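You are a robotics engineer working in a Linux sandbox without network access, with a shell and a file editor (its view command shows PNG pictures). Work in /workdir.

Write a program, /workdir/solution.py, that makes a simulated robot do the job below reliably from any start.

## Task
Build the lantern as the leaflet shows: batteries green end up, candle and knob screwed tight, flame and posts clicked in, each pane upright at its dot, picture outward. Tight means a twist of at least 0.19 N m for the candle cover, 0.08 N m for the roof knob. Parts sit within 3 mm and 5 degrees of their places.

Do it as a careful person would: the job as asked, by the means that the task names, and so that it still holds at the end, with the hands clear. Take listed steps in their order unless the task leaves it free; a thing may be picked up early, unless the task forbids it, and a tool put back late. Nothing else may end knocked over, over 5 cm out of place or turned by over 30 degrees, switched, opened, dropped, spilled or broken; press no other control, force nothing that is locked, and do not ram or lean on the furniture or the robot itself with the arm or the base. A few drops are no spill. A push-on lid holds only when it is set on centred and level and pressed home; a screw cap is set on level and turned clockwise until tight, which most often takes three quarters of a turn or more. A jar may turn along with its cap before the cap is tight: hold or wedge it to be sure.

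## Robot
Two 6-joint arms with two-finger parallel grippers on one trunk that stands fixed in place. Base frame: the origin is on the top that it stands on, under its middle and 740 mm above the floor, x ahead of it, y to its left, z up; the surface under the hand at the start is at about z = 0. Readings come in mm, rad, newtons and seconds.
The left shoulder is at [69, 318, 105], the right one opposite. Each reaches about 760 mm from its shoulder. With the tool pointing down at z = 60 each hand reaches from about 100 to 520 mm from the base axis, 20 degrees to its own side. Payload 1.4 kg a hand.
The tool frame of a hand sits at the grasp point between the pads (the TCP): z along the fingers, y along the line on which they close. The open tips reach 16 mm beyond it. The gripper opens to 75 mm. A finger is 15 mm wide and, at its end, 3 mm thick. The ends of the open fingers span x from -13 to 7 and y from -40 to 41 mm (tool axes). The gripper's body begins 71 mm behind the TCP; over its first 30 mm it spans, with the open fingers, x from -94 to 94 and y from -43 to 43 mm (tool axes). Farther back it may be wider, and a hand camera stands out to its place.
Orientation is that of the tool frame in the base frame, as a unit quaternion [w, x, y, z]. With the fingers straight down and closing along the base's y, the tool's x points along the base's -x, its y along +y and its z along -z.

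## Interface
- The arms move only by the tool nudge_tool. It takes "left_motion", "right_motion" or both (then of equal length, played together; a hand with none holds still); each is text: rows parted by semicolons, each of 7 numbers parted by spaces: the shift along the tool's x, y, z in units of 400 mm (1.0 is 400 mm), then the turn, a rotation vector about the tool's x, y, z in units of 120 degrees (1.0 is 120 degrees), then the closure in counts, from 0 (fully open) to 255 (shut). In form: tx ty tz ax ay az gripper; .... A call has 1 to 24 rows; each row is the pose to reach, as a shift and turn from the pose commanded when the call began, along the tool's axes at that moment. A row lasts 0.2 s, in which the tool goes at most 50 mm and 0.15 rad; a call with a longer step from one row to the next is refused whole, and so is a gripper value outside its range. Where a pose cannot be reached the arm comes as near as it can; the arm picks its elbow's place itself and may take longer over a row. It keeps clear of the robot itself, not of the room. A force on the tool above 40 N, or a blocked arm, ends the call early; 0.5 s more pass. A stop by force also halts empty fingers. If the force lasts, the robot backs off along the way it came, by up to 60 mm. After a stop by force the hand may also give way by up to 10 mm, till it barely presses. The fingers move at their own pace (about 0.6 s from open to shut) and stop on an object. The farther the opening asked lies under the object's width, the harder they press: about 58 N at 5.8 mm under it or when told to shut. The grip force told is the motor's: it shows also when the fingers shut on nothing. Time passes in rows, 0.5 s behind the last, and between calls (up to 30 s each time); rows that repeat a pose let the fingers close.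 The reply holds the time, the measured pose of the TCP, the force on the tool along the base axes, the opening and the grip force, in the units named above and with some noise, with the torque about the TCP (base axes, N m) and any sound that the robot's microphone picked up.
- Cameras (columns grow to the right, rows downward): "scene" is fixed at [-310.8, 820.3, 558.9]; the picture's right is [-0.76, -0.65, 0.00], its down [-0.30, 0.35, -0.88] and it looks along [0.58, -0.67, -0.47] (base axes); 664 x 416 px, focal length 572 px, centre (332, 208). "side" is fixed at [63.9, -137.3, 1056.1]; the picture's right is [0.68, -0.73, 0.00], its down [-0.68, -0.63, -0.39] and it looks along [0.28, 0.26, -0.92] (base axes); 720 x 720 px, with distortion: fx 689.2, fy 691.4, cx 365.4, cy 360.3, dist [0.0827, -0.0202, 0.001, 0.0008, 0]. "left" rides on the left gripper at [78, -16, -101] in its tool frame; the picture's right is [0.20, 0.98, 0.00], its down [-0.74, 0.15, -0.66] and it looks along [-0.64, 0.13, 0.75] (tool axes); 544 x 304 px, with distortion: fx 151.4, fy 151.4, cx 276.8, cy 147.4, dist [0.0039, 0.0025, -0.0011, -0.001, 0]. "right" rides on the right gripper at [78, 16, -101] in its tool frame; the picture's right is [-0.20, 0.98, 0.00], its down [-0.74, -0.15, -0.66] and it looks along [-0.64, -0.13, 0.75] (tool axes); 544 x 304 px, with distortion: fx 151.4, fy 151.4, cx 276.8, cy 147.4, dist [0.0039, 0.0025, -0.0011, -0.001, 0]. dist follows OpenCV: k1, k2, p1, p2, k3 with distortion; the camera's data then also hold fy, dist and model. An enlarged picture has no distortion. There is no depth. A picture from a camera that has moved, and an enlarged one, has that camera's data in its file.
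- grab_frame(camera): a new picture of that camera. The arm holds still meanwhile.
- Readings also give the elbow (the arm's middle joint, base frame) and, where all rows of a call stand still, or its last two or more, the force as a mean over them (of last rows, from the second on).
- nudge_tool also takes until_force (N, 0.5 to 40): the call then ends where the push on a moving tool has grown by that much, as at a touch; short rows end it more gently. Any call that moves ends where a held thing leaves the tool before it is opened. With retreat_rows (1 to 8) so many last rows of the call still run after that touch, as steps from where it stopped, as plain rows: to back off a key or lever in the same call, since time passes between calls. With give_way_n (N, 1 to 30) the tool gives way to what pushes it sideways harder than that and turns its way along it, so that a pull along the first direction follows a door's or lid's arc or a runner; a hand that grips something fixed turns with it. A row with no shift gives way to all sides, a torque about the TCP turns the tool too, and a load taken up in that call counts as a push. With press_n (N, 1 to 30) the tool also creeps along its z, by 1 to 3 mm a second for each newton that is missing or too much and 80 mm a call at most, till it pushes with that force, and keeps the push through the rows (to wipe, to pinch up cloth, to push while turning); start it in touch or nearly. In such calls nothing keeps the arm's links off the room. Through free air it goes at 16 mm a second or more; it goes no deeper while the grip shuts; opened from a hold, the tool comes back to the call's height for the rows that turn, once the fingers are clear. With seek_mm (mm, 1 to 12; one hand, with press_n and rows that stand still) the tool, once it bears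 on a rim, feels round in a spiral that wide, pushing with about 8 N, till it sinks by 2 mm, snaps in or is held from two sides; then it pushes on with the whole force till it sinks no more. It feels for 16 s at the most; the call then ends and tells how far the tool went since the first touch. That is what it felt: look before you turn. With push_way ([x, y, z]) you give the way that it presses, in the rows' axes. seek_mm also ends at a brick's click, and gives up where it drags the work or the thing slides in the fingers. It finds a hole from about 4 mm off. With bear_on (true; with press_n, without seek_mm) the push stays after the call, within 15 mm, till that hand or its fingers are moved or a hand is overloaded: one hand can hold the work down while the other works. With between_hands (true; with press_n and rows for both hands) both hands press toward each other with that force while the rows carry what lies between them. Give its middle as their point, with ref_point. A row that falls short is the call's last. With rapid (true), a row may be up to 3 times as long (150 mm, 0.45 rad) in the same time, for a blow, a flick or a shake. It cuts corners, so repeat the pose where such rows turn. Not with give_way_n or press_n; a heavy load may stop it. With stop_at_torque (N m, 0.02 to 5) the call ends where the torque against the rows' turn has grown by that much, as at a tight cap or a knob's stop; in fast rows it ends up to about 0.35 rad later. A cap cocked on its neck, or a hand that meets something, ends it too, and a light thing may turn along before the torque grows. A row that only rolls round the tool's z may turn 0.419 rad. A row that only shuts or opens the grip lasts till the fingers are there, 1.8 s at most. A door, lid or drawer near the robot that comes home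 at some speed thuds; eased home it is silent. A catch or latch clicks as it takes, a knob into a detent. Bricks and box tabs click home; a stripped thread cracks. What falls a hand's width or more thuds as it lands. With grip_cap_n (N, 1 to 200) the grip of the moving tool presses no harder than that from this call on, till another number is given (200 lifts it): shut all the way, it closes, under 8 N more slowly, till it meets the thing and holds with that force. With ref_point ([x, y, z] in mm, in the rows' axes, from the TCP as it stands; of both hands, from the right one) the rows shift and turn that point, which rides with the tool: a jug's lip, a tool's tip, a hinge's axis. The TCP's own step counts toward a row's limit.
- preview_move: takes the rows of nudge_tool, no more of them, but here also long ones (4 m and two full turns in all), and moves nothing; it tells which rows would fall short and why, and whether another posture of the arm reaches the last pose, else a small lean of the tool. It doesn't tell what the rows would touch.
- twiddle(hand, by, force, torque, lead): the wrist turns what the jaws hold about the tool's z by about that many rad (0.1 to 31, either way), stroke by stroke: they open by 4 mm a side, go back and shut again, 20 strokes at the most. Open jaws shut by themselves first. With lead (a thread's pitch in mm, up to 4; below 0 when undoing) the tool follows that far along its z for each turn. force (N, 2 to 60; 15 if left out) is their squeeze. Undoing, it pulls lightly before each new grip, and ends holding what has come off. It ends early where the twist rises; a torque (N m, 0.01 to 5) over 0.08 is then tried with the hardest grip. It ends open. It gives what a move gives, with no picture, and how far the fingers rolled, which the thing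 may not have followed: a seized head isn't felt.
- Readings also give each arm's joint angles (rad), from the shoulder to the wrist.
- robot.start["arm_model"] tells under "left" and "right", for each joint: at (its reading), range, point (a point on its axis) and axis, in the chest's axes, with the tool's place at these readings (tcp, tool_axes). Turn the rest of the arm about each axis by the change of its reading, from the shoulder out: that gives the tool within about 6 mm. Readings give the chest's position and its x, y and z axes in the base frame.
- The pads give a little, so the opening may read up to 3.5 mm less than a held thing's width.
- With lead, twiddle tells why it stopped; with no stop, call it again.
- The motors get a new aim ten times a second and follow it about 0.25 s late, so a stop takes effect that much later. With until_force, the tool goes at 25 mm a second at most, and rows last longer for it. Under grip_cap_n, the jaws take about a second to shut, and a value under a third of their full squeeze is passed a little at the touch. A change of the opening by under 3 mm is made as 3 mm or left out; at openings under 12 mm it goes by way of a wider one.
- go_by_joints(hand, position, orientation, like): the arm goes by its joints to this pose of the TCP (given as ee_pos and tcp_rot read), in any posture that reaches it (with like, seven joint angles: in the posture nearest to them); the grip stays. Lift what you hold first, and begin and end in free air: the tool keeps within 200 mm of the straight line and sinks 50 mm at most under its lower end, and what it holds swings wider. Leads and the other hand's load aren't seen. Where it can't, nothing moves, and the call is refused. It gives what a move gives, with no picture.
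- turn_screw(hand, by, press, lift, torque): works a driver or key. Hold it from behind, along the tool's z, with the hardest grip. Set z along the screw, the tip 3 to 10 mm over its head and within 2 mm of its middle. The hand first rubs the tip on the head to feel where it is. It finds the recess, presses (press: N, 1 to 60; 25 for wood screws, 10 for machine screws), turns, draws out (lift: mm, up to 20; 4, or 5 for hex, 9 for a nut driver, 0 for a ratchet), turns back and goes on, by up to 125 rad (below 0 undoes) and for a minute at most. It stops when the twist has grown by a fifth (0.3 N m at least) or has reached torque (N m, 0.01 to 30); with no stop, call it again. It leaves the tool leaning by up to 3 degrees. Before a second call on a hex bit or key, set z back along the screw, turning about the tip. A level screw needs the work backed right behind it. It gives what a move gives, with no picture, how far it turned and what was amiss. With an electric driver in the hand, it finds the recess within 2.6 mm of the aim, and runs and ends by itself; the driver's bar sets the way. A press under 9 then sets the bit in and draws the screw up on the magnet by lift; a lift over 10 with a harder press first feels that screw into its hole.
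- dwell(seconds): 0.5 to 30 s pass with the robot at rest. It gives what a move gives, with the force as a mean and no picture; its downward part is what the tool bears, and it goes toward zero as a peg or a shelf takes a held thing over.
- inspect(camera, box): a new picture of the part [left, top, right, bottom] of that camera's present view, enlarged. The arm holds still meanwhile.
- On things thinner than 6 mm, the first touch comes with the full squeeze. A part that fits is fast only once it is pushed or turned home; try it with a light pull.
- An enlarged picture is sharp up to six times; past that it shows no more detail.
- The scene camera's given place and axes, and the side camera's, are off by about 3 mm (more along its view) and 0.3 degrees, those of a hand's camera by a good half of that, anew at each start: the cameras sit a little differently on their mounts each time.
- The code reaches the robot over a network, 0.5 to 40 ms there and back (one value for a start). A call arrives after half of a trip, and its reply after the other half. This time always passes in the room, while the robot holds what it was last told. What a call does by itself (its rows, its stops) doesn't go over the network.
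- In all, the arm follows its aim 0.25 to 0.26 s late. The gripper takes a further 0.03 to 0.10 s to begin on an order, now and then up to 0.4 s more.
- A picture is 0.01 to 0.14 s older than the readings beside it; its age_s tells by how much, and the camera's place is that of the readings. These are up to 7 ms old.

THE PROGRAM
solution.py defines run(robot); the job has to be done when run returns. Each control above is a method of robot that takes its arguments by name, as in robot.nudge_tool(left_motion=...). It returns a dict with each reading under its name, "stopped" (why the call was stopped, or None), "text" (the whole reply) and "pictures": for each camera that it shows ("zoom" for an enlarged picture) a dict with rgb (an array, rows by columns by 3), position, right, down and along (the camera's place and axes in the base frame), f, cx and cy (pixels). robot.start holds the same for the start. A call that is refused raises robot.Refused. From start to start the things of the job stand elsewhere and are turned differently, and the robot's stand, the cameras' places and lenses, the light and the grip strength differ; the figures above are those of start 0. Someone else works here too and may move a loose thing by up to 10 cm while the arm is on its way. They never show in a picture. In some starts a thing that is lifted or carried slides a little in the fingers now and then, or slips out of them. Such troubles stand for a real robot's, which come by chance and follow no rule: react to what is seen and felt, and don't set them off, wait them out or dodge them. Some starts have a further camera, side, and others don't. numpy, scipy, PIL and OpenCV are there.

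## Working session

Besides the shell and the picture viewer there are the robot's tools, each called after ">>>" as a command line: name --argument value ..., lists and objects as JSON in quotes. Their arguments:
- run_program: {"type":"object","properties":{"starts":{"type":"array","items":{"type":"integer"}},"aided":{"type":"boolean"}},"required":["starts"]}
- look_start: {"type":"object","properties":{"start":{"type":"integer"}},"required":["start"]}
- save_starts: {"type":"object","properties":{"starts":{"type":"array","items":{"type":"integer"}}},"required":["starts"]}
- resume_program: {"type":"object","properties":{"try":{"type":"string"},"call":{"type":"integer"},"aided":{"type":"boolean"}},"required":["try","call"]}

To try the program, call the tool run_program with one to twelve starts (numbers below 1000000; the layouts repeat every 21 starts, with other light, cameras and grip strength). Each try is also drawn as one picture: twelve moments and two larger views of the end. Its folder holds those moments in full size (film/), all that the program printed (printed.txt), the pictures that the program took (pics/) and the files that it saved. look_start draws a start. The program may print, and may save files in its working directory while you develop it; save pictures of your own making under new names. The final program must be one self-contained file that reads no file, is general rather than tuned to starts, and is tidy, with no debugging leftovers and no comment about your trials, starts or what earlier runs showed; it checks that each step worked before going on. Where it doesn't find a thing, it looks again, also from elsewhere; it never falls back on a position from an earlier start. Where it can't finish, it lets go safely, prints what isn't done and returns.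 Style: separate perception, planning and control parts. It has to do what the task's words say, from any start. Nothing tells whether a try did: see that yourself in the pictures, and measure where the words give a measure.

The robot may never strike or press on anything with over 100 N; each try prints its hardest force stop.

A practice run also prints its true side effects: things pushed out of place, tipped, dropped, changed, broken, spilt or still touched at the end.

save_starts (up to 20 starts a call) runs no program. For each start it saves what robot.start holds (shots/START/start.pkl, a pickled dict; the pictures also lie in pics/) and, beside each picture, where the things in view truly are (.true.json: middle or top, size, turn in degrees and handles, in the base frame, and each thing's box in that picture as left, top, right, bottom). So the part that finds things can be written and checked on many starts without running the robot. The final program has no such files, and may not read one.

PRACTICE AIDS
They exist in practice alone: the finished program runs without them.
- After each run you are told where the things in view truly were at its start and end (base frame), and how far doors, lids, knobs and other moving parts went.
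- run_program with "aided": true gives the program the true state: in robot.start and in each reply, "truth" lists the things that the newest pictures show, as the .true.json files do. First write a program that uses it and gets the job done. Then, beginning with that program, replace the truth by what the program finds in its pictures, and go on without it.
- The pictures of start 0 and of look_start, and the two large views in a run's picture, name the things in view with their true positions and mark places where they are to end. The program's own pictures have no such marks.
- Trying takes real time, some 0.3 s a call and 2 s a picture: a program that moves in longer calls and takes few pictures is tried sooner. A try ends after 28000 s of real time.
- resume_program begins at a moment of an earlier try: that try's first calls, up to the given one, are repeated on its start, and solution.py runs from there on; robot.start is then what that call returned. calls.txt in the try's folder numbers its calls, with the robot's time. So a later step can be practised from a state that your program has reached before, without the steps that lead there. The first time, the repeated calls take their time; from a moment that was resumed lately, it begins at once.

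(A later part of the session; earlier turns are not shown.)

```bash
cd /workdir && wc -l src/*.py dev/*.py && cat src/a_geometry.py src/b_shape.py
```

```text
   157 src/a_geometry.py
   183 src/b_shape.py
   118 src/c_parts.py
   137 src/d_robot.py
   227 src/e_fit.py
   212 src/f_belief.py
   144 src/g_eyes.py
   241 src/h_find.py
   394 src/i_plan.py
   154 src/j_control.py
   364 src/k_skills.py
    40 dev/aided.py
    16 dev/cal1.py
    25 dev/cal2.py
    28 dev/cal3.py
    32 dev/cal4.py
    30 dev/cal5.py
    11 dev/draw.py
     5 dev/ed.py
    76 dev/exp_batt.py
    66 dev/exp_cover.py
    41 dev/exp_job.py
    72 dev/exp_screw.py
    18 dev/exp_survey.py
    17 dev/fr.py
     8 dev/grip1.py
    71 dev/harness.py
    37 dev/k0.py
  2331 dev/lib.py
    12 dev/prof.py
     7 dev/pv.py
    29 dev/reach.py
    30 dev/refine.py
    31 dev/scene.py
    21 dev/shapes.py
    18 dev/sheet.py
    25 dev/sv.py
    16 dev/t1.py
    23 dev/t2.py
    11 dev/t3.py
    10 dev/t4.py
    18 dev/t5.py
    21 dev/t6.py
    13 dev/t7.py
    49 dev/tf.py
    26 dev/tg.py
     7 dev/truth.py
    21 dev/vz.py
  5643 total
"""Builds the lantern kit with a two-armed robot.

Parts of this file: geometry, models of the parts and of the robot, perception,
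planning, control, and the job itself.  Lengths are in mm and angles in rad;
a pose is a 4 x 4 matrix.
"""
import itertools
import math

import cv2
import numpy as np
from scipy.sparse.csgraph import dijkstra
from scipy.spatial import ConvexHull
from scipy.spatial.distance import cdist
from scipy.spatial.transform import Rotation

# ============================================================================
# Geometry
# ============================================================================

DEG = math.pi / 180
UP = np.array([0.0, 0.0, 1.0])


def vec(*values):
    return np.array(values, float)


def unit(v):
    v = np.asarray(v, float)
    return v / (np.linalg.norm(v, axis=-1, keepdims=True) + 1e-12)


def norm(v):
    return float(np.linalg.norm(v))


def wrap(angle, period=2 * math.pi):
    return (angle + period / 2) % period - period / 2


def pose(rotation=None, position=None):
    T = np.eye(4)
    if rotation is not None:
        T[:3, :3] = rotation
    if position is not None:
        T[:3, 3] = position
    return T


def shift(x=0.0, y=0.0, z=0.0):
    return pose(None, (x, y, z))


def turn_x(a):
    c, s = math.cos(a), math.sin(a)
    return np.array([[1, 0, 0, 0], [0, c, -s, 0], [0, s, c, 0], [0, 0, 0, 1.0]])


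def turn_y(a):
    c, s = math.cos(a), math.sin(a)
    return np.array([[c, 0, s, 0], [0, 1, 0, 0], [-s, 0, c, 0], [0, 0, 0, 1.0]])


def turn_z(a):
    c, s = math.cos(a), math.sin(a)
    return np.array([[c, -s, 0, 0], [s, c, 0, 0], [0, 0, 1, 0], [0, 0, 0, 1.0]])


def inverse(T):
    return pose(T[:3, :3].T, -T[:3, :3].T @ T[:3, 3])


def apply(T, points):
    return np.asarray(points, float) @ T[:3, :3].T + T[:3, 3]


def rotation_of(rotvec):
    return cv2.Rodrigues(np.ascontiguousarray(rotvec, float))[0]


def rotvec_of(R):
    return Rotation.from_matrix(R[:3, :3]).as_rotvec()


def nudge_of(twist):
    """The pose for a shift and a rotation vector, given as six numbers."""
    return pose(rotation_of(twist[3:6]), twist[:3])


def twist_of(T):
    return np.concatenate([T[:3, 3], rotvec_of(T)])


def yaw_of(T):
    return math.atan2(T[1, 0], T[0, 0])


def tilt_of(T):
    return math.acos(np.clip(T[2, 2], -1, 1))


def standing(x, y, z=0.0, yaw=0.0):
    return shift(x, y, z) @ turn_z(yaw)


def along(axis, position=(0, 0, 0), hint=(1.0, 0.0, 0.0)):
    """A pose whose z is this axis and whose x is near the hint."""
    z = unit(axis)
    y = np.cross(z, hint)
    if norm(y) < 1e-3:
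        y = np.cross(z, np.roll(hint, 1) + 0.1)
    y = unit(y)
    return pose(np.column_stack([np.cross(y, z), y, z]), position)


def blend(A, B, share):
    """The pose this share of the way from A to B."""
    R = A[:3, :3] @ rotation_of(share * rotvec_of(A[:3, :3].T @ B[:3, :3]))
    return pose(R, A[:3, 3] + share * (B[:3, 3] - A[:3, 3]))


def gap_between(A, B):
    """Distance and angle between two poses."""
    return norm(A[:3, 3] - B[:3, 3]), norm(rotvec_of(A[:3, :3].T @ B[:3, :3]))



def about(point, T):
    """The motion T carried out about this point."""
    return shift(*point) @ T @ shift(*-np.asarray(point, float))


def turn_onto(a, b):
    """The least turn that takes direction a to direction b."""
    axis = np.cross(unit(a), unit(b))
    return pose(rotation_of(unit(axis) * math.atan2(norm(axis), unit(a) @ unit(b))))


def adjoint(T):
    """Takes a twist in the frame T to the frame that T is given in."""
    A = np.zeros((6, 6))
    A[:3, :3] = A[3:, 3:] = T[:3, :3]
    x, y, z = T[:3, 3]
    A[:3, 3:] = np.array([[0, -z, y], [z, 0, -x], [-y, x, 0]]) @ T[:3, :3]
    return A


def turns(axis, angles):
    """A stack of turns about axis 0, 1 or 2."""
    T = np.zeros((len(angles), 4, 4))
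    a, b = (axis + 1) % 3, (axis + 2) % 3
    T[:, axis, axis] = T[:, 3, 3] = 1
    T[:, a, a] = T[:, b, b] = np.cos(angles)
    T[:, b, a] = np.sin(angles)
    T[:, a, b] = -T[:, b, a]
    return T

# ============================================================================
# Models: shapes
# ============================================================================

# Log brightness, log red/green and log blue/green against the table top, and their spreads.
MATERIALS = {
    "any": ((0.0, 0.0, 0.0), (99.0, 99.0, 99.0)),
    "brown": ((-0.50, 0.29, -0.26), (0.70, 0.14, 0.17)),
    "hollow": ((-1.50, 0.20, -0.15), (0.70, 0.25, 0.25)),
    "black": ((-0.90, -0.01, 0.02), (0.70, 0.10, 0.12)),
    "paper": ((0.62, -0.02, 0.02), (0.35, 0.09, 0.09)),
    "wax": ((0.15, 0.05, -0.13), (0.65, 0.08, 0.10)),
    "wax top": ((0.57, 0.02, -0.12), (0.45, 0.09, 0.09)),
    "finger": ((-1.00, 0.00, 0.00), (0.65, 0.10, 0.12)),
    "wood": ((0.05, 0.14, -0.27), (0.70, 0.08, 0.11)),
    "slate": ((-0.60, -0.065, -0.06), (0.55, 0.07, 0.07)),
    "lime": ((-0.15, -0.50, -0.70), (0.70, 0.22, 0.28)),
    "green": ((-0.35, -0.65, -0.48), (0.70, 0.36, 0.24)),
    "blue": ((-0.20, -0.30, 0.62), (0.70, 0.30, 0.30)),
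    "pink": ((0.20, 0.48, 0.22), (0.70, 0.22, 0.16)),
    "yellow": ((-0.10, 0.19, -1.15), (0.70, 0.15, 0.50)),
    "orange": ((-0.05, 0.40, -1.02), (0.70, 0.18, 0.42)),
    "red": ((-0.45, 1.05, 0.10), (0.70, 0.42, 0.25)),
    "brass": ((-0.35, 0.25, -0.80), (0.85, 0.18, 0.40)),
}
MATERIAL_INDEX = {name: k for k, name in enumerate(MATERIALS)}
MATERIAL_MEAN = np.array([m for m, _ in MATERIALS.values()], np.float32)
MATERIAL_SPREAD = np.array([s for _, s in MATERIALS.values()], np.float32)


class Solid:
    """A convex body, as its corners and its bounding planes."""

    def __init__(self, corners):
        hull = ConvexHull(corners)
        self.corners = np.asarray(corners, float)[hull.vertices]
        self.seams = np.asarray(corners, float)[np.vstack([hull.simplices[:, [k, k - 1]] for k in range(3)])]
        self.planes = np.unique(hull.equations.round(6), axis=0)
        self.centre = (self.corners.min(0) + self.corners.max(0)) / 2
        self.radius = np.linalg.norm(self.corners - self.centre, axis=1).max()

    def hides(self, eye, points, skin):
        """Which points lie behind this body, grown by skin, as seen from the eye."""
        start = self.planes[:, :3] @ eye + self.planes[:, 3] - skin
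        slope = (points - eye) @ self.planes[:, :3].T
        with np.errstate(divide="ignore", invalid="ignore"):
            reach = -start / slope
        enter = np.where(slope < 0, reach, 0.0).max(1)
        leave = np.where(slope >= 0, reach, 1.0).min(1)
        return np.maximum(enter, 0.0) < np.minimum(leave, 1.0)

    def distance(self, points):
        """A lower bound of the points' distance from the body; negative inside."""
        return (points @ self.planes[:, :3].T + self.planes[:, 3]).max(-1)


def box_corners(x, y, z):
    return np.array(list(itertools.product(x, y, z)), float)


def square(half, z):
    return box_corners((-half, half), (-half, half), (z,))


def ring(radius, z, centre=(0, 0), count=16):
    a = np.arange(count) * 2 * math.pi / count
    return np.column_stack([centre[0] + radius * np.cos(a), centre[1] + radius * np.sin(a), np.full(count, z)])


class Shape:
    """What a thing looks like: samples of its edges, round flanks, and convex bodies.

    An edge sample is a row of: point, tangent, and for each of its two faces the
    normal and the way that leads into that face; then the two materials.
    """

    def __init__(self):
        self.samples = np.zeros((0, 20))
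        self.flanks = []
        self.solids = []

    def body(self, *corners):
        self.solids.append(Solid(np.vstack(corners)))
        return self

    def add(self, points, tangent, normals, ways, materials):
        columns = [points, tangent, normals[0], ways[0], normals[1], ways[1]]
        rows = [np.broadcast_to(c, np.shape(points)) for c in columns]
        ids = np.broadcast_to([MATERIAL_INDEX[m] for m in materials], (len(points), 2))
        self.samples = np.vstack([self.samples, np.hstack(rows + [ids])])

    def sweep(self, outline, outward, profile, materials, skip=()):
        """Edges of a profile of (offset, z), listed with the body on its left, run round an outline."""
        tangent = np.cross(UP, outward)
        steps = unit(np.diff(np.array(profile, float), axis=0))
        for k in range(1, len(profile) - 1):
            if k in skip:
                continue
            ways = [sign * (outward * step[0] + UP * step[1]) for sign, step in ((-1, steps[k - 1]), (1, steps[k]))]
            normals = [outward * step[1] - UP * step[0] for step in steps[k - 1:k + 1]]
            points = outline + outward * profile[k][0] + UP * profile[k][1]
            self.add(points, tangent, normals, ways, materials[k - 1:k + 1])
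        return self

    def lathe(self, profile, materials, centre=(0, 0), count=24, skip=(), flanks=()):
        """A round form; the profile's offsets are radii."""
        outward = ring(1.0, 0.0, count=count)
        for k in flanks:
            self.flanks.append((vec(*centre, 0), profile[k], profile[k + 1], MATERIAL_INDEX[materials[k]]))
        return self.sweep(vec(*centre, 0), outward, profile, materials, skip)

    def oblong(self, half, profile, materials, centre=(0, 0), count=(8, 8), inset=0.0, skip=()):
        """A rectangular form; the profile's offsets add to the half sizes."""
        for axis, sign in itertools.product((0, 1), (-1, 1)):
            n = count[1 - axis]
            outline, outward = np.zeros((n, 3)), np.zeros((n, 3))
            outline[:, axis], outward[:, axis] = sign * half[axis], sign
            outline[:, 1 - axis] = (half[1 - axis] - inset) * ((np.arange(n) + 0.5) * 2 / max(n, 1) - 1)
            self.sweep(outline + vec(*centre, 0), outward, profile, materials, skip)
        return self

    def line(self, start, end, normals, materials, count):
        """A straight outer edge between two faces with these normals."""
        tangent = unit(np.subtract(end, start))
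        first, second = (unit(n - tangent * (tangent @ n)) for n in np.array(normals, float))
        ways = unit(first * (first @ second) - second), unit(second * (first @ second) - first)
        share = ((np.arange(count) + 0.5) / count)[:, None]
        self.add(start + share * np.subtract(end, start), tangent, (first, second), ways, materials)
        return self

    def uprights(self, half, heights, material, centre=(0, 0), count=8):
        """The four upright edges of a block."""
        for sx, sy in itertools.product((-1, 1), (-1, 1)):
            x, y = centre[0] + sx * half[0], centre[1] + sy * half[1]
            self.line(vec(x, y, heights[0]), vec(x, y, heights[1]), [(sx, 0, 0), (0, sy, 0)], (material,) * 2, count)
        return self

    def edges(self, eye):
        """The edges that face the eye: points, tangents, ways into the inner face, both materials."""
        S = self.samples
        sight = unit(eye - S[:, 0:3])
        first, second = (sight * S[:, 6:9]).sum(1) > 0.03, (sight * S[:, 12:15]).sum(1) > 0.03
        keep = (first != second) | (first & (S[:, 18] != S[:, 19]))
        way = np.where(first[:, None], S[:, 9:12], S[:, 15:18])
        inner = np.where(first, S[:, 18], S[:, 19])
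        outer = np.where(first & second, S[:, 19], 0)
        rows = [np.column_stack([S[:, 0:6], way, inner, outer])[keep]]
        for centre, (r0, z0), (r1, z1), material in self.flanks:
            e = eye - centre
            cosine = (r0 + (r1 - r0) / (z1 - z0) * (e[2] - z0)) / (math.hypot(e[0], e[1]) + 1e-9)
            if abs(cosine) < 0.98:
                count = int(np.clip(abs(z1 - z0) / 2.5, 2, 14))
                share = ((np.arange(count) + 0.5) / count)[:, None]
                for sign in (-1, 1):
                    a = math.atan2(e[1], e[0]) + sign * math.acos(cosine)
                    out = vec(math.cos(a), math.sin(a), 0)
                    step = out * (r1 - r0) + UP * (z1 - z0)
                    rest = np.concatenate([unit(step), -out, [material, 0]])
                    rows.append(np.hstack([centre + out * r0 + UP * z0 + share * step, np.tile(rest, (count, 1))]))
        return np.vstack(rows)



class Kind:
    """A sort of thing: its shape, how many turns about z leave it alike (0: any), and its width in a grip.

    A hold is a point of it between the pads, which close along its y, and how far that point
    lies inside the fingers' outline.
    """

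    def __init__(self, name, shape, folds=1, width=0.0, holds=(), tilts=(0, 12, 22, 32, 42), skin=0.4):
        self.name, self.shape, self.folds, self.width, self.skin = name, shape, folds, width, skin
        self.holds, self.tilts = holds, tilts
        corners = np.vstack([solid.corners for solid in shape.solids])
        self.low, self.high = corners.min(0), corners.max(0)
        self.middle = (self.low + self.high) / 2
        self.corners = box_corners(*zip(self.low, self.high))
        self.radius = float(np.linalg.norm(corners[:, :2], axis=1).max())
        seams = np.vstack([solid.seams for solid in shape.solids])
        share = np.linspace(0, 1, 15)[:, None, None]
        points = np.vstack([corners, (seams[:, 0] * share + seams[:, 1] * (1 - share)).reshape(-1, 3)])
        self.points = points[np.unique(np.round(points / max(7.0, self.radius / 5)), axis=0, return_index=True)[1]]
```

```bash
cd /workdir && cat src/c_parts.py src/d_robot.py
```

```text
# ============================================================================
# Models: the kit
# ============================================================================

BASE_TOP, HOLDER_TOP, CELL_FLOOR = 24.0, 38.0, 24.0
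POST_PITCH, CELL_PITCH, DOT_REACH = 48.0, 16.6, 61.0
SIDES = {"green": (0, -1), "blue": (1, 0), "pink": (0, 1), "yellow": (-1, 0)}
CORNERS = ((1, -1), (1, 1), (-1, 1), (-1, -1))


def base_shape():
    s = Shape().body(square(68.5, 0), square(68.5, BASE_TOP - 1.5)).body(ring(25.6, 20), ring(25.6, HOLDER_TOP - 1.2))
    s.oblong((69.75, 69.75), [(-9, 0.3), (0, 0.3), (0, 23.9), (-9, 23.9)], ["brown"] * 3, count=(14, 14), inset=9)
    for colour, (x, y) in SIDES.items():
        s.lathe([(9, 24.3), (5, 24.3), (0, 24.3)], ["brown", colour], (x * DOT_REACH, y * DOT_REACH), 14)
    for x, y in CORNERS:
        s.oblong((5, 5), [(3, BASE_TOP), (1, BASE_TOP), (0.5, BASE_TOP - 1), (0.5, 10)], ["brown", "brown", "hollow"],
                 (x * POST_PITCH, y * POST_PITCH), (3, 3), 0.5)
    s.lathe([(30, BASE_TOP), (25.65, BASE_TOP), (25.65, HOLDER_TOP), (20, HOLDER_TOP)], ["brown", "black", "black"],
            count=36, flanks=[1])
    for x in (-1, 0, 1):
        s.lathe([(9, HOLDER_TOP), (7.45, HOLDER_TOP), (7.45, 25)], ["black", "hollow"], (x * CELL_PITCH, 0), 12)
    return s


def battery_shape(r=7.0, re=6.9, z0=0.3, zg=36.2, z1=49.5):
    s = Shape().body(ring(6.7, 0.5), ring(6.7, 49.3))
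    return s.lathe([(0, z0), (re, z0), (r, 2), (r, zg), (r, 48), (re, z1), (0, z1)],
                   ["black", "black", "black", "lime", "lime", "lime"], count=18, skip=(2, 4), flanks=(2, 3))


def cover_shape(r=29.0, z0=0.0, z1=62.0):
    s = Shape().body(ring(28.8, 0.3, count=24), ring(28.8, 61.3, count=24))
    s.lathe([(20, z0), (r, z0), (r, z1), (20, z1)], ["wax", "wax", "wax top"], count=40, flanks=[1])
    return s.lathe([(9, z1), (3.0, z1 - 0.7), (3.0, 55)], ["wax top", "wax"], count=12)


def flame_shape(rp=2.7, z0=0.0, r0=1.9, rs=3.8, zs=6.8, r1=6.2, z1=9.6, r2=6.35, z2=17.5, r3=3.8, z3=25.9, r4=0.3, z4=34.0):
    s = Shape().body(ring(3.6, 7.3), ring(6, 10), ring(6.1, 17.8), ring(0.2, 33)).body(ring(2.5, 0.3), ring(2.5, 7))
    profile = [(0, z0), (r0, z0), (rp, 1.2), (rp, zs), (rs, zs), (r1, z1), (r2, z2), (r3, z3), (r4, z4)]
    return s.lathe(profile, ["wax"] * 3 + ["orange"] * 5, count=14, flanks=(2, 4, 5, 6, 7))


def post_shape(h=8.0, top=110.0, peg=12.0, hp=5.0, rt=3.5, zt=115.0, rc=2.3, zc=116.9):
    s = Shape().body(square(7.8, 0.2), square(7.8, top - 0.3)).body(square(hp - 0.3, -peg + 0.5), square(hp - 0.3, 0))
    s.body(ring(3, top - 1, count=8), ring(3, zt, count=8))
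    s.uprights((h, h), (0, top), "brown", count=16).uprights((hp, hp), (-peg + 1.5, 0), "brown", count=4)
    for x, y in CORNERS:
        s.oblong((2, 2), [(-1, top - 5), (0, top - 5), (0, top), (-1, top)], ["brown"] * 3, ((h - 2) * x, (h - 2) * y), (2, 2), skip=(1,))
    s.oblong((h, h), [(-2, 0), (0, 0), (0, 5)], ["brown"] * 2, count=(2, 2), inset=-2.5)
    s.oblong((hp - 0.6, hp - 0.6), [(-2, -peg), (0, -peg), (0.6, -peg + 1.5)], ["brown"] * 2, count=(3, 3))
    return s.lathe([(rt, top), (rt, zt), (rc, zc), (0, zc)], ["brown"] * 3, count=10, flanks=(0, 1))


def sheet_shape(material, w=43.1, t=1.45, top=109.0):
    s = Shape().body(box_corners((0.3 - w, w - 0.3), (0.15 - t, t - 0.15), (0.2, top - 0.2)))
    s.oblong((w, t), [(-1, 0), (0, 0), (0, top), (-1, top)], [material] * 3, count=(20, 1))
    return s.uprights((w, t), (0, top), material, count=20)


def frame_shape(h=60.75, z0=0.0, z1=7.9, o=35.15, r=3.85, c=0.5):
    s = Shape()
    for k in range(4):
        s.body(apply(turn_z(k * math.pi / 2), box_corners((-60, 60), (36, 60), (1.2, 6.8))))
    s.oblong((h, h), [(-9, z0), (0, z0), (0, z1), (-9, z1)], ["brown"] * 3, count=(14, 14), inset=4)
    s.oblong((o, o), [(9, z1), (0, z1 - c), (0, z0 + c), (9, z0)], ["brown"] * 3, count=(10, 10), inset=2)
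    for x, y in CORNERS:
        s.lathe([(9, z1), (r, z1 - c), (r, z0 + c), (9, z0)], ["brown", "hollow", "brown"], (x * POST_PITCH, y * POST_PITCH), 10)
    return s


def roof_shape(h=65.7, z0=6.5, z1=10.4, ha=19.0, za=41.5, hb=16.65, hb2=16.65, zb=60.0, r=2.4, zs=69.7, hp=34.0):
    s = Shape().body(square(h - 0.5, z0 + 0.3), square(h - 0.5, z1 - 0.3), square(ha - 0.5, za - 0.5))
    s.body(box_corners((0.7 - hb, hb - 0.7), (0.7 - hb2, hb2 - 0.7), (za - 3, zb - 0.5))).body(square(hp - 0.5, 0.3), square(hp - 0.5, z0))
    s.body(ring(2.6, zb - 1, count=8), ring(2.6, zs - 0.5, count=8))
    s.oblong((h, h), [(-9, z0), (0, z0), (0, z1), (ha - h, za)], ["slate"] * 3, count=(14, 14), inset=3)
    s.oblong((hb, hb2), [(0, za), (0, zb), (-5, zb)], ["slate"] * 2, count=(5, 5), inset=2).uprights((hb - 0.4, hb2 - 0.4), (za, zb - 1), "slate", count=4)
    s.oblong((hp, hp), [(-9, 0), (0, 0), (0, z0)], ["slate"] * 2, count=(8, 8), inset=2)
    for x, y in CORNERS:
        s.line(vec(h * x, h * y, z1), vec(ha * x, ha * y, za), [(x * (za - z1), 0, h - ha), (0, y * (za - z1), h - ha)], ("slate",) * 2, 10)
    return s.lathe([(9, zb), (r, zb), (r, zs - 0.4), (0, zs - 0.4)], ["slate", "brass", "brass"], count=12, flanks=[1])


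def knob_shape(r=11.4, z0=0.0, z1=12.4, r2=9.1, z2=18.2, r3=5.8, z3=22.7, z4=22.9):
    s = Shape().body(ring(r - 0.5, 0.4), ring(r - 0.5, z1), ring(r2 - 0.5, z2), ring(r3 - 0.5, z3 - 0.4))
    return s.lathe([(0, z0), (r, z0), (r, z1), (r2, z2), (r3, z3), (0.1, z4)], ["brass", "brass", "red", "red", "red"], count=20, flanks=(1, 2, 3, 4))


def board_shape(hx, hy, top):
    s = Shape().body(box_corners((0.5 - hx, hx - 0.5), (0.5 - hy, hy - 0.5), (0, top - 0.5)))
    return s.oblong((hx, hy), [(-5, 0), (0, 0), (0, top), (-5, top)], ["wood"] * 3, count=(int(hx / 5) + 1, int(hy / 5) + 1), inset=3)


def stand_shape(hx=35.0, hy=76.0, z0=4.0, near=38.0, far=58.0):
    s = board_shape(hx, hy, z0)
    for side in (-1, 1):
        middle, half = (0, side * (near + far) / 2), (hx, (far - near) / 2)
        s.body(box_corners((0.5 - hx, hx - 0.5), (side * near, side * far), (0, 17.5))).uprights(half, (z0, 18), "wood", middle, 3)
    return s


BASE = Kind("base", base_shape())
BATTERY = Kind("battery", battery_shape(), 0, 14.0, [((0, 0, 44), 8)])
COVER = Kind("candle cover", cover_shape(), 0, 58.0, [((0, 0, 48), 10)], (0, 10, 20, 30, 40))
FLAME = Kind("flame", flame_shape(), 0, 12.8, [((0, 0, 15), 6.2)], (-90, -48, -42, 0, 22, 40, 70, 76, 90))
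POST = Kind("post", post_shape(), 4, 16.0, [((0, 0, 80), 10), ((0, 0, 98), 10)])
PANES = {colour: Kind(name + " pane", sheet_shape(colour), 1, 3.0, [((x, 0, z), 11) for x in (-6, 6) for z in (68, 78, 88)], (16, 22, 28, 34, 41, 48))
         for colour, name in (("green", "giraffe"), ("blue", "fish"), ("pink", "flower"), ("yellow", "butterfly"))}
FRAME = Kind("top frame", frame_shape(), 4, 26.0, [((x, y, 5), 8) for x in (-8, 8) for y in (-48, 48)])
ROOF = Kind("roof", roof_shape(), 4, 33.5, [((0, 0, 54), 8)])
KNOB = Kind("knob", knob_shape(), 0, 23.0, [((0, 0, 8.5), 6.5)], (15, 22, 29, 36))
BAR = Kind("bar", board_shape(105, 22.5, 17), 2)
PANE_RACK = Kind("pane rack", board_shape(116, 60, 14), 2)
POST_RACK = Kind("post rack", board_shape(105, 30, 19), 2)
STAND = Kind("stand", stand_shape(), 2)
LEAFLET = Kind("leaflet", sheet_shape("paper", 210, 1, 298))


# ============================================================================
# Models: the robot
# ============================================================================

HANDS = ("left", "right")
OTHER = {"left": "right", "right": "left"}
SIDE = {"left": 1, "right": -1}
JOINT_LOW = vec(-2.5, -1.54, 0.035, -1.536, -1.536, -2.059)
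JOINT_HIGH = vec(2.5, 2.06, 3.05, 1.536, 1.536, 2.059)
JOINT_STIFFNESS = vec(80, 80, 80, 10, 10, 10)
FULL_OPENING = 75.0
DOWNWARD = pose(np.diag([-1.0, 1.0, -1.0]))
WRIST_TO_TCP = vec(44, 0, 166.3)
# For each joint: the step that leads to it, its axis, its sense and its angle at a reading of zero.
JOINTS = ((shift(), 2, 1, 0), (shift(20, 0, 105), 1, 1, 0), (shift(0, 0, 264), 1, 1, -math.pi / 2),
          (shift(245, 0, 60), 1, 1, -math.pi / 2), (shift(0, 0, -74), 0, -1, 0), (shift(), 2, -1, 0))
FLANGE = DOWNWARD @ shift(*WRIST_TO_TCP)


def arm_foot(hand):
    return shift(60, 300 * SIDE[hand], 0)


def joints_of(hand, reading):
    """The six joint angles of a reading, counted alike for both arms and refined by the finer reading of the pose."""
    j, mirror = reading[hand + "_joint angles"], -SIDE[hand]
    q = vec(mirror * j[0], j[1], j[3], j[4], mirror * (j[5] - math.pi / 2), mirror * j[6])
    T, told = tool_pose(arm_foot(hand), q), Rotation.from_quat(np.roll(reading[hand + "_tcp_rot"], -1)).as_matrix()
    weight = 1 / vec(0.1, 0.1, 0.1, 7e-4, 7e-4, 7e-4)
    J = weight[:, None] * (adjoint(shift(*-T[:3, 3])) @ joint_screws(arm_foot(hand), q)[0])
    miss = weight * np.concatenate([reading[hand + "_ee_pos"] - T[:3, 3], rotvec_of(told @ T[:3, :3].T)])
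    return q + np.clip(np.linalg.solve(J.T @ J + np.eye(6) / 6e-4 ** 2, J.T @ miss), -0.002, 0.002)


def link_frames(foot, Q):
    """For a stack of postures: the frames after each joint, and the tool's."""
    frames, T = [], foot
    for k, (step, axis, sense, zero) in enumerate(JOINTS):
        T = T @ step @ turns(axis, sense * Q[:, k] + zero)
        frames.append(T)
    return frames + [T @ FLANGE]


def tool_pose(foot, q):
    return link_frames(foot, q[None])[-1][0]


def postures(foot, tools):
    """The joint angles for a stack of tool poses; NaN where the arm is too short."""
    tools = inverse(foot) @ np.reshape(tools, (-1, 4, 4))
    R = tools[:, :3, :3]
    wrist = tools[:, :3, 3] - R @ WRIST_TO_TCP
    swing = np.arctan2(wrist[:, 1], wrist[:, 0])
    M = turns(2, -swing)[:, :3, :3] @ R @ DOWNWARD[:3, :3]
    pitch = np.arctan2(M[:, 0, 2], M[:, 2, 2])
    out = np.hypot(wrist[:, 0], wrist[:, 1]) + 74 * np.sin(pitch) - 20
    up = wrist[:, 2] + 74 * np.cos(pitch) - 105
    forearm = math.hypot(245, 60)
    cosine = (out ** 2 + up ** 2 - 264 ** 2 - forearm ** 2) / (2 * 264 * forearm)
    bend = np.arccos(np.where(np.abs(cosine) < 1, cosine, np.nan))
    shoulder = np.arctan2(out, up) - np.arctan2(forearm * np.sin(bend), 264 + forearm * np.cos(bend))
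    elbow = bend + math.atan2(60, 245)
    return np.column_stack([swing, shoulder, elbow, pitch + math.pi - shoulder - elbow,
                            np.arcsin(np.clip(M[:, 1, 2], -1, 1)), -np.arctan2(M[:, 1, 0], M[:, 1, 1])])


def joint_screws(foot, q):
    """The twist of each joint in the base frame, as columns; and the weight's torque on each, in N m."""
    frames = np.array(link_frames(foot, q[None]))[:, 0]
    axes = np.array([sense * frames[k, :3, axis] for k, (_, axis, sense, _) in enumerate(JOINTS)])
    screws = np.hstack([np.cross(frames[:6, :3, 3], axes), axes])
    torque = np.zeros(6)
    for last, mass, point in ((2, 1.5, frames[2, :3, 3]), (3, 1.0, frames[3, :3, 3]), (6, 1.0, apply(frames[6], (-40, 0, -100)))):
        torque[:last] += (screws[:last, 2] + np.cross(axes[:last], point)[:, 2]) * mass * 9.81e-3
    return screws.T, torque


def finger_back(z):
    return np.interp(z, (-55, -47, -37, 16), (-96, -96, -57, -5))


def finger_thickness(z):
    return np.interp(z, (-45, -14, 16), (22, 7.5, 3))


def finger_shape(side, front=7.0, tip=16.0, t0=2.25, t1=7.3, z1=-13.1, t2=21.0, back=-4.6, back2=-50.3, in0=0.0, in2=1.5):
    """One finger, with its inner face at y = 0."""
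    s = Shape()
    for levels in ((16, -14), (-14, -37, -45, -55)):
        s.body([(x, side * y, z) for z in levels for x in (7, finger_back(z)) for y in (0, finger_thickness(z))])
    faces = ("finger", "finger")
    for (ta, za), (tb, zb) in (((t0, tip - 1), (t1, z1)), ((t1, z1), (t2, -45))):
        s.line(vec(front, side * ta, za), vec(front, side * tb, zb), [(1, 0, 0), (0, side, 0)], faces, 12)
    s.line(vec(back, side * in0, tip), vec(back2, side * in2, -30), [(0, -side, 0), (-1, 0, 1)], faces, 20)
    return s


FINGER_KINDS = {side: Kind("finger", finger_shape(side), skin=1.0) for side in (-1, 1)}
PALM = [Solid(box_corners((-98, 7), (-41, 41), (-83, -55)))]


def pad_point(bite):
    """The point in the tool's frame that lies this far inside both long edges of the fingers."""
    return vec(7 - bite, 0, 28 - 2.414 * bite)


def hand_balls(hand, opening):
    """Balls (x, y, z, radius) in the tool's frame that fill the hand; the fingers' come first."""
    balls = []
    for z in (14.3, 9.5, 4, -2, -9, -17, -27, -38, -47):
        r = finger_thickness(z) / 2 + 0.2
        count = int((7 - finger_back(z)) / max(5.5, 1.7 * r)) + 1
        balls += [(x, side * (opening / 2 + r), z, r) for x in np.linspace(7 - r, finger_back(z) + r, count) for side in (-1, 1)]
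    balls += [(x, y, -68, 16) for x in (-84, -59, -33, -7) for y in (-27, 0, 27)]
    balls += [(-84, 0, -94, 17), (87, -18 * SIDE[hand], -111, 20), (55, -12 * SIDE[hand], -116, 14), (20, -6 * SIDE[hand], -120, 14)]
    balls += [(-44, 0, z, 33) for z in (-105, -138, -170)]
    return np.array(balls)


# Balls that fill the links, by the frame that carries them.
LINK_BALLS = {
    0: np.array([(0, 0, 35, 52), (15, 0, 100, 55)], float),
    1: np.array([(0, 0, z, 46) for z in (55, 105, 155, 210)] + [(0, 0, 264, 54)], float),
    2: np.array([(-25, 0, 30, 44), (25, 0, 45, 46)] + [(x, 0, 60, 43) for x in (70, 115, 160, 205, 245)], float),
    3: np.array([(35, 0, -28, 38), (45, 0, -74, 38), (75, 0, -74, 38)], float),
}
COARSE_BALLS = 7 + sum(len(balls) for balls in LINK_BALLS.values())


def arm_balls(foot, Q, tool_balls):
    """For a stack of postures: the balls' centres, and their radii. The links' balls come last."""
    frames = link_frames(foot, Q)
    groups = [(frames[6], tool_balls)] + [(frames[k], LINK_BALLS[k]) for k in (3, 2, 1, 0)]
    centres = [balls[:, :3] @ T[:, :3, :3].transpose(0, 2, 1) + T[:, None, :3, 3] for T, balls in groups]
    return np.concatenate(centres, axis=1), np.concatenate([balls[:, 3] for _, balls in groups])
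```

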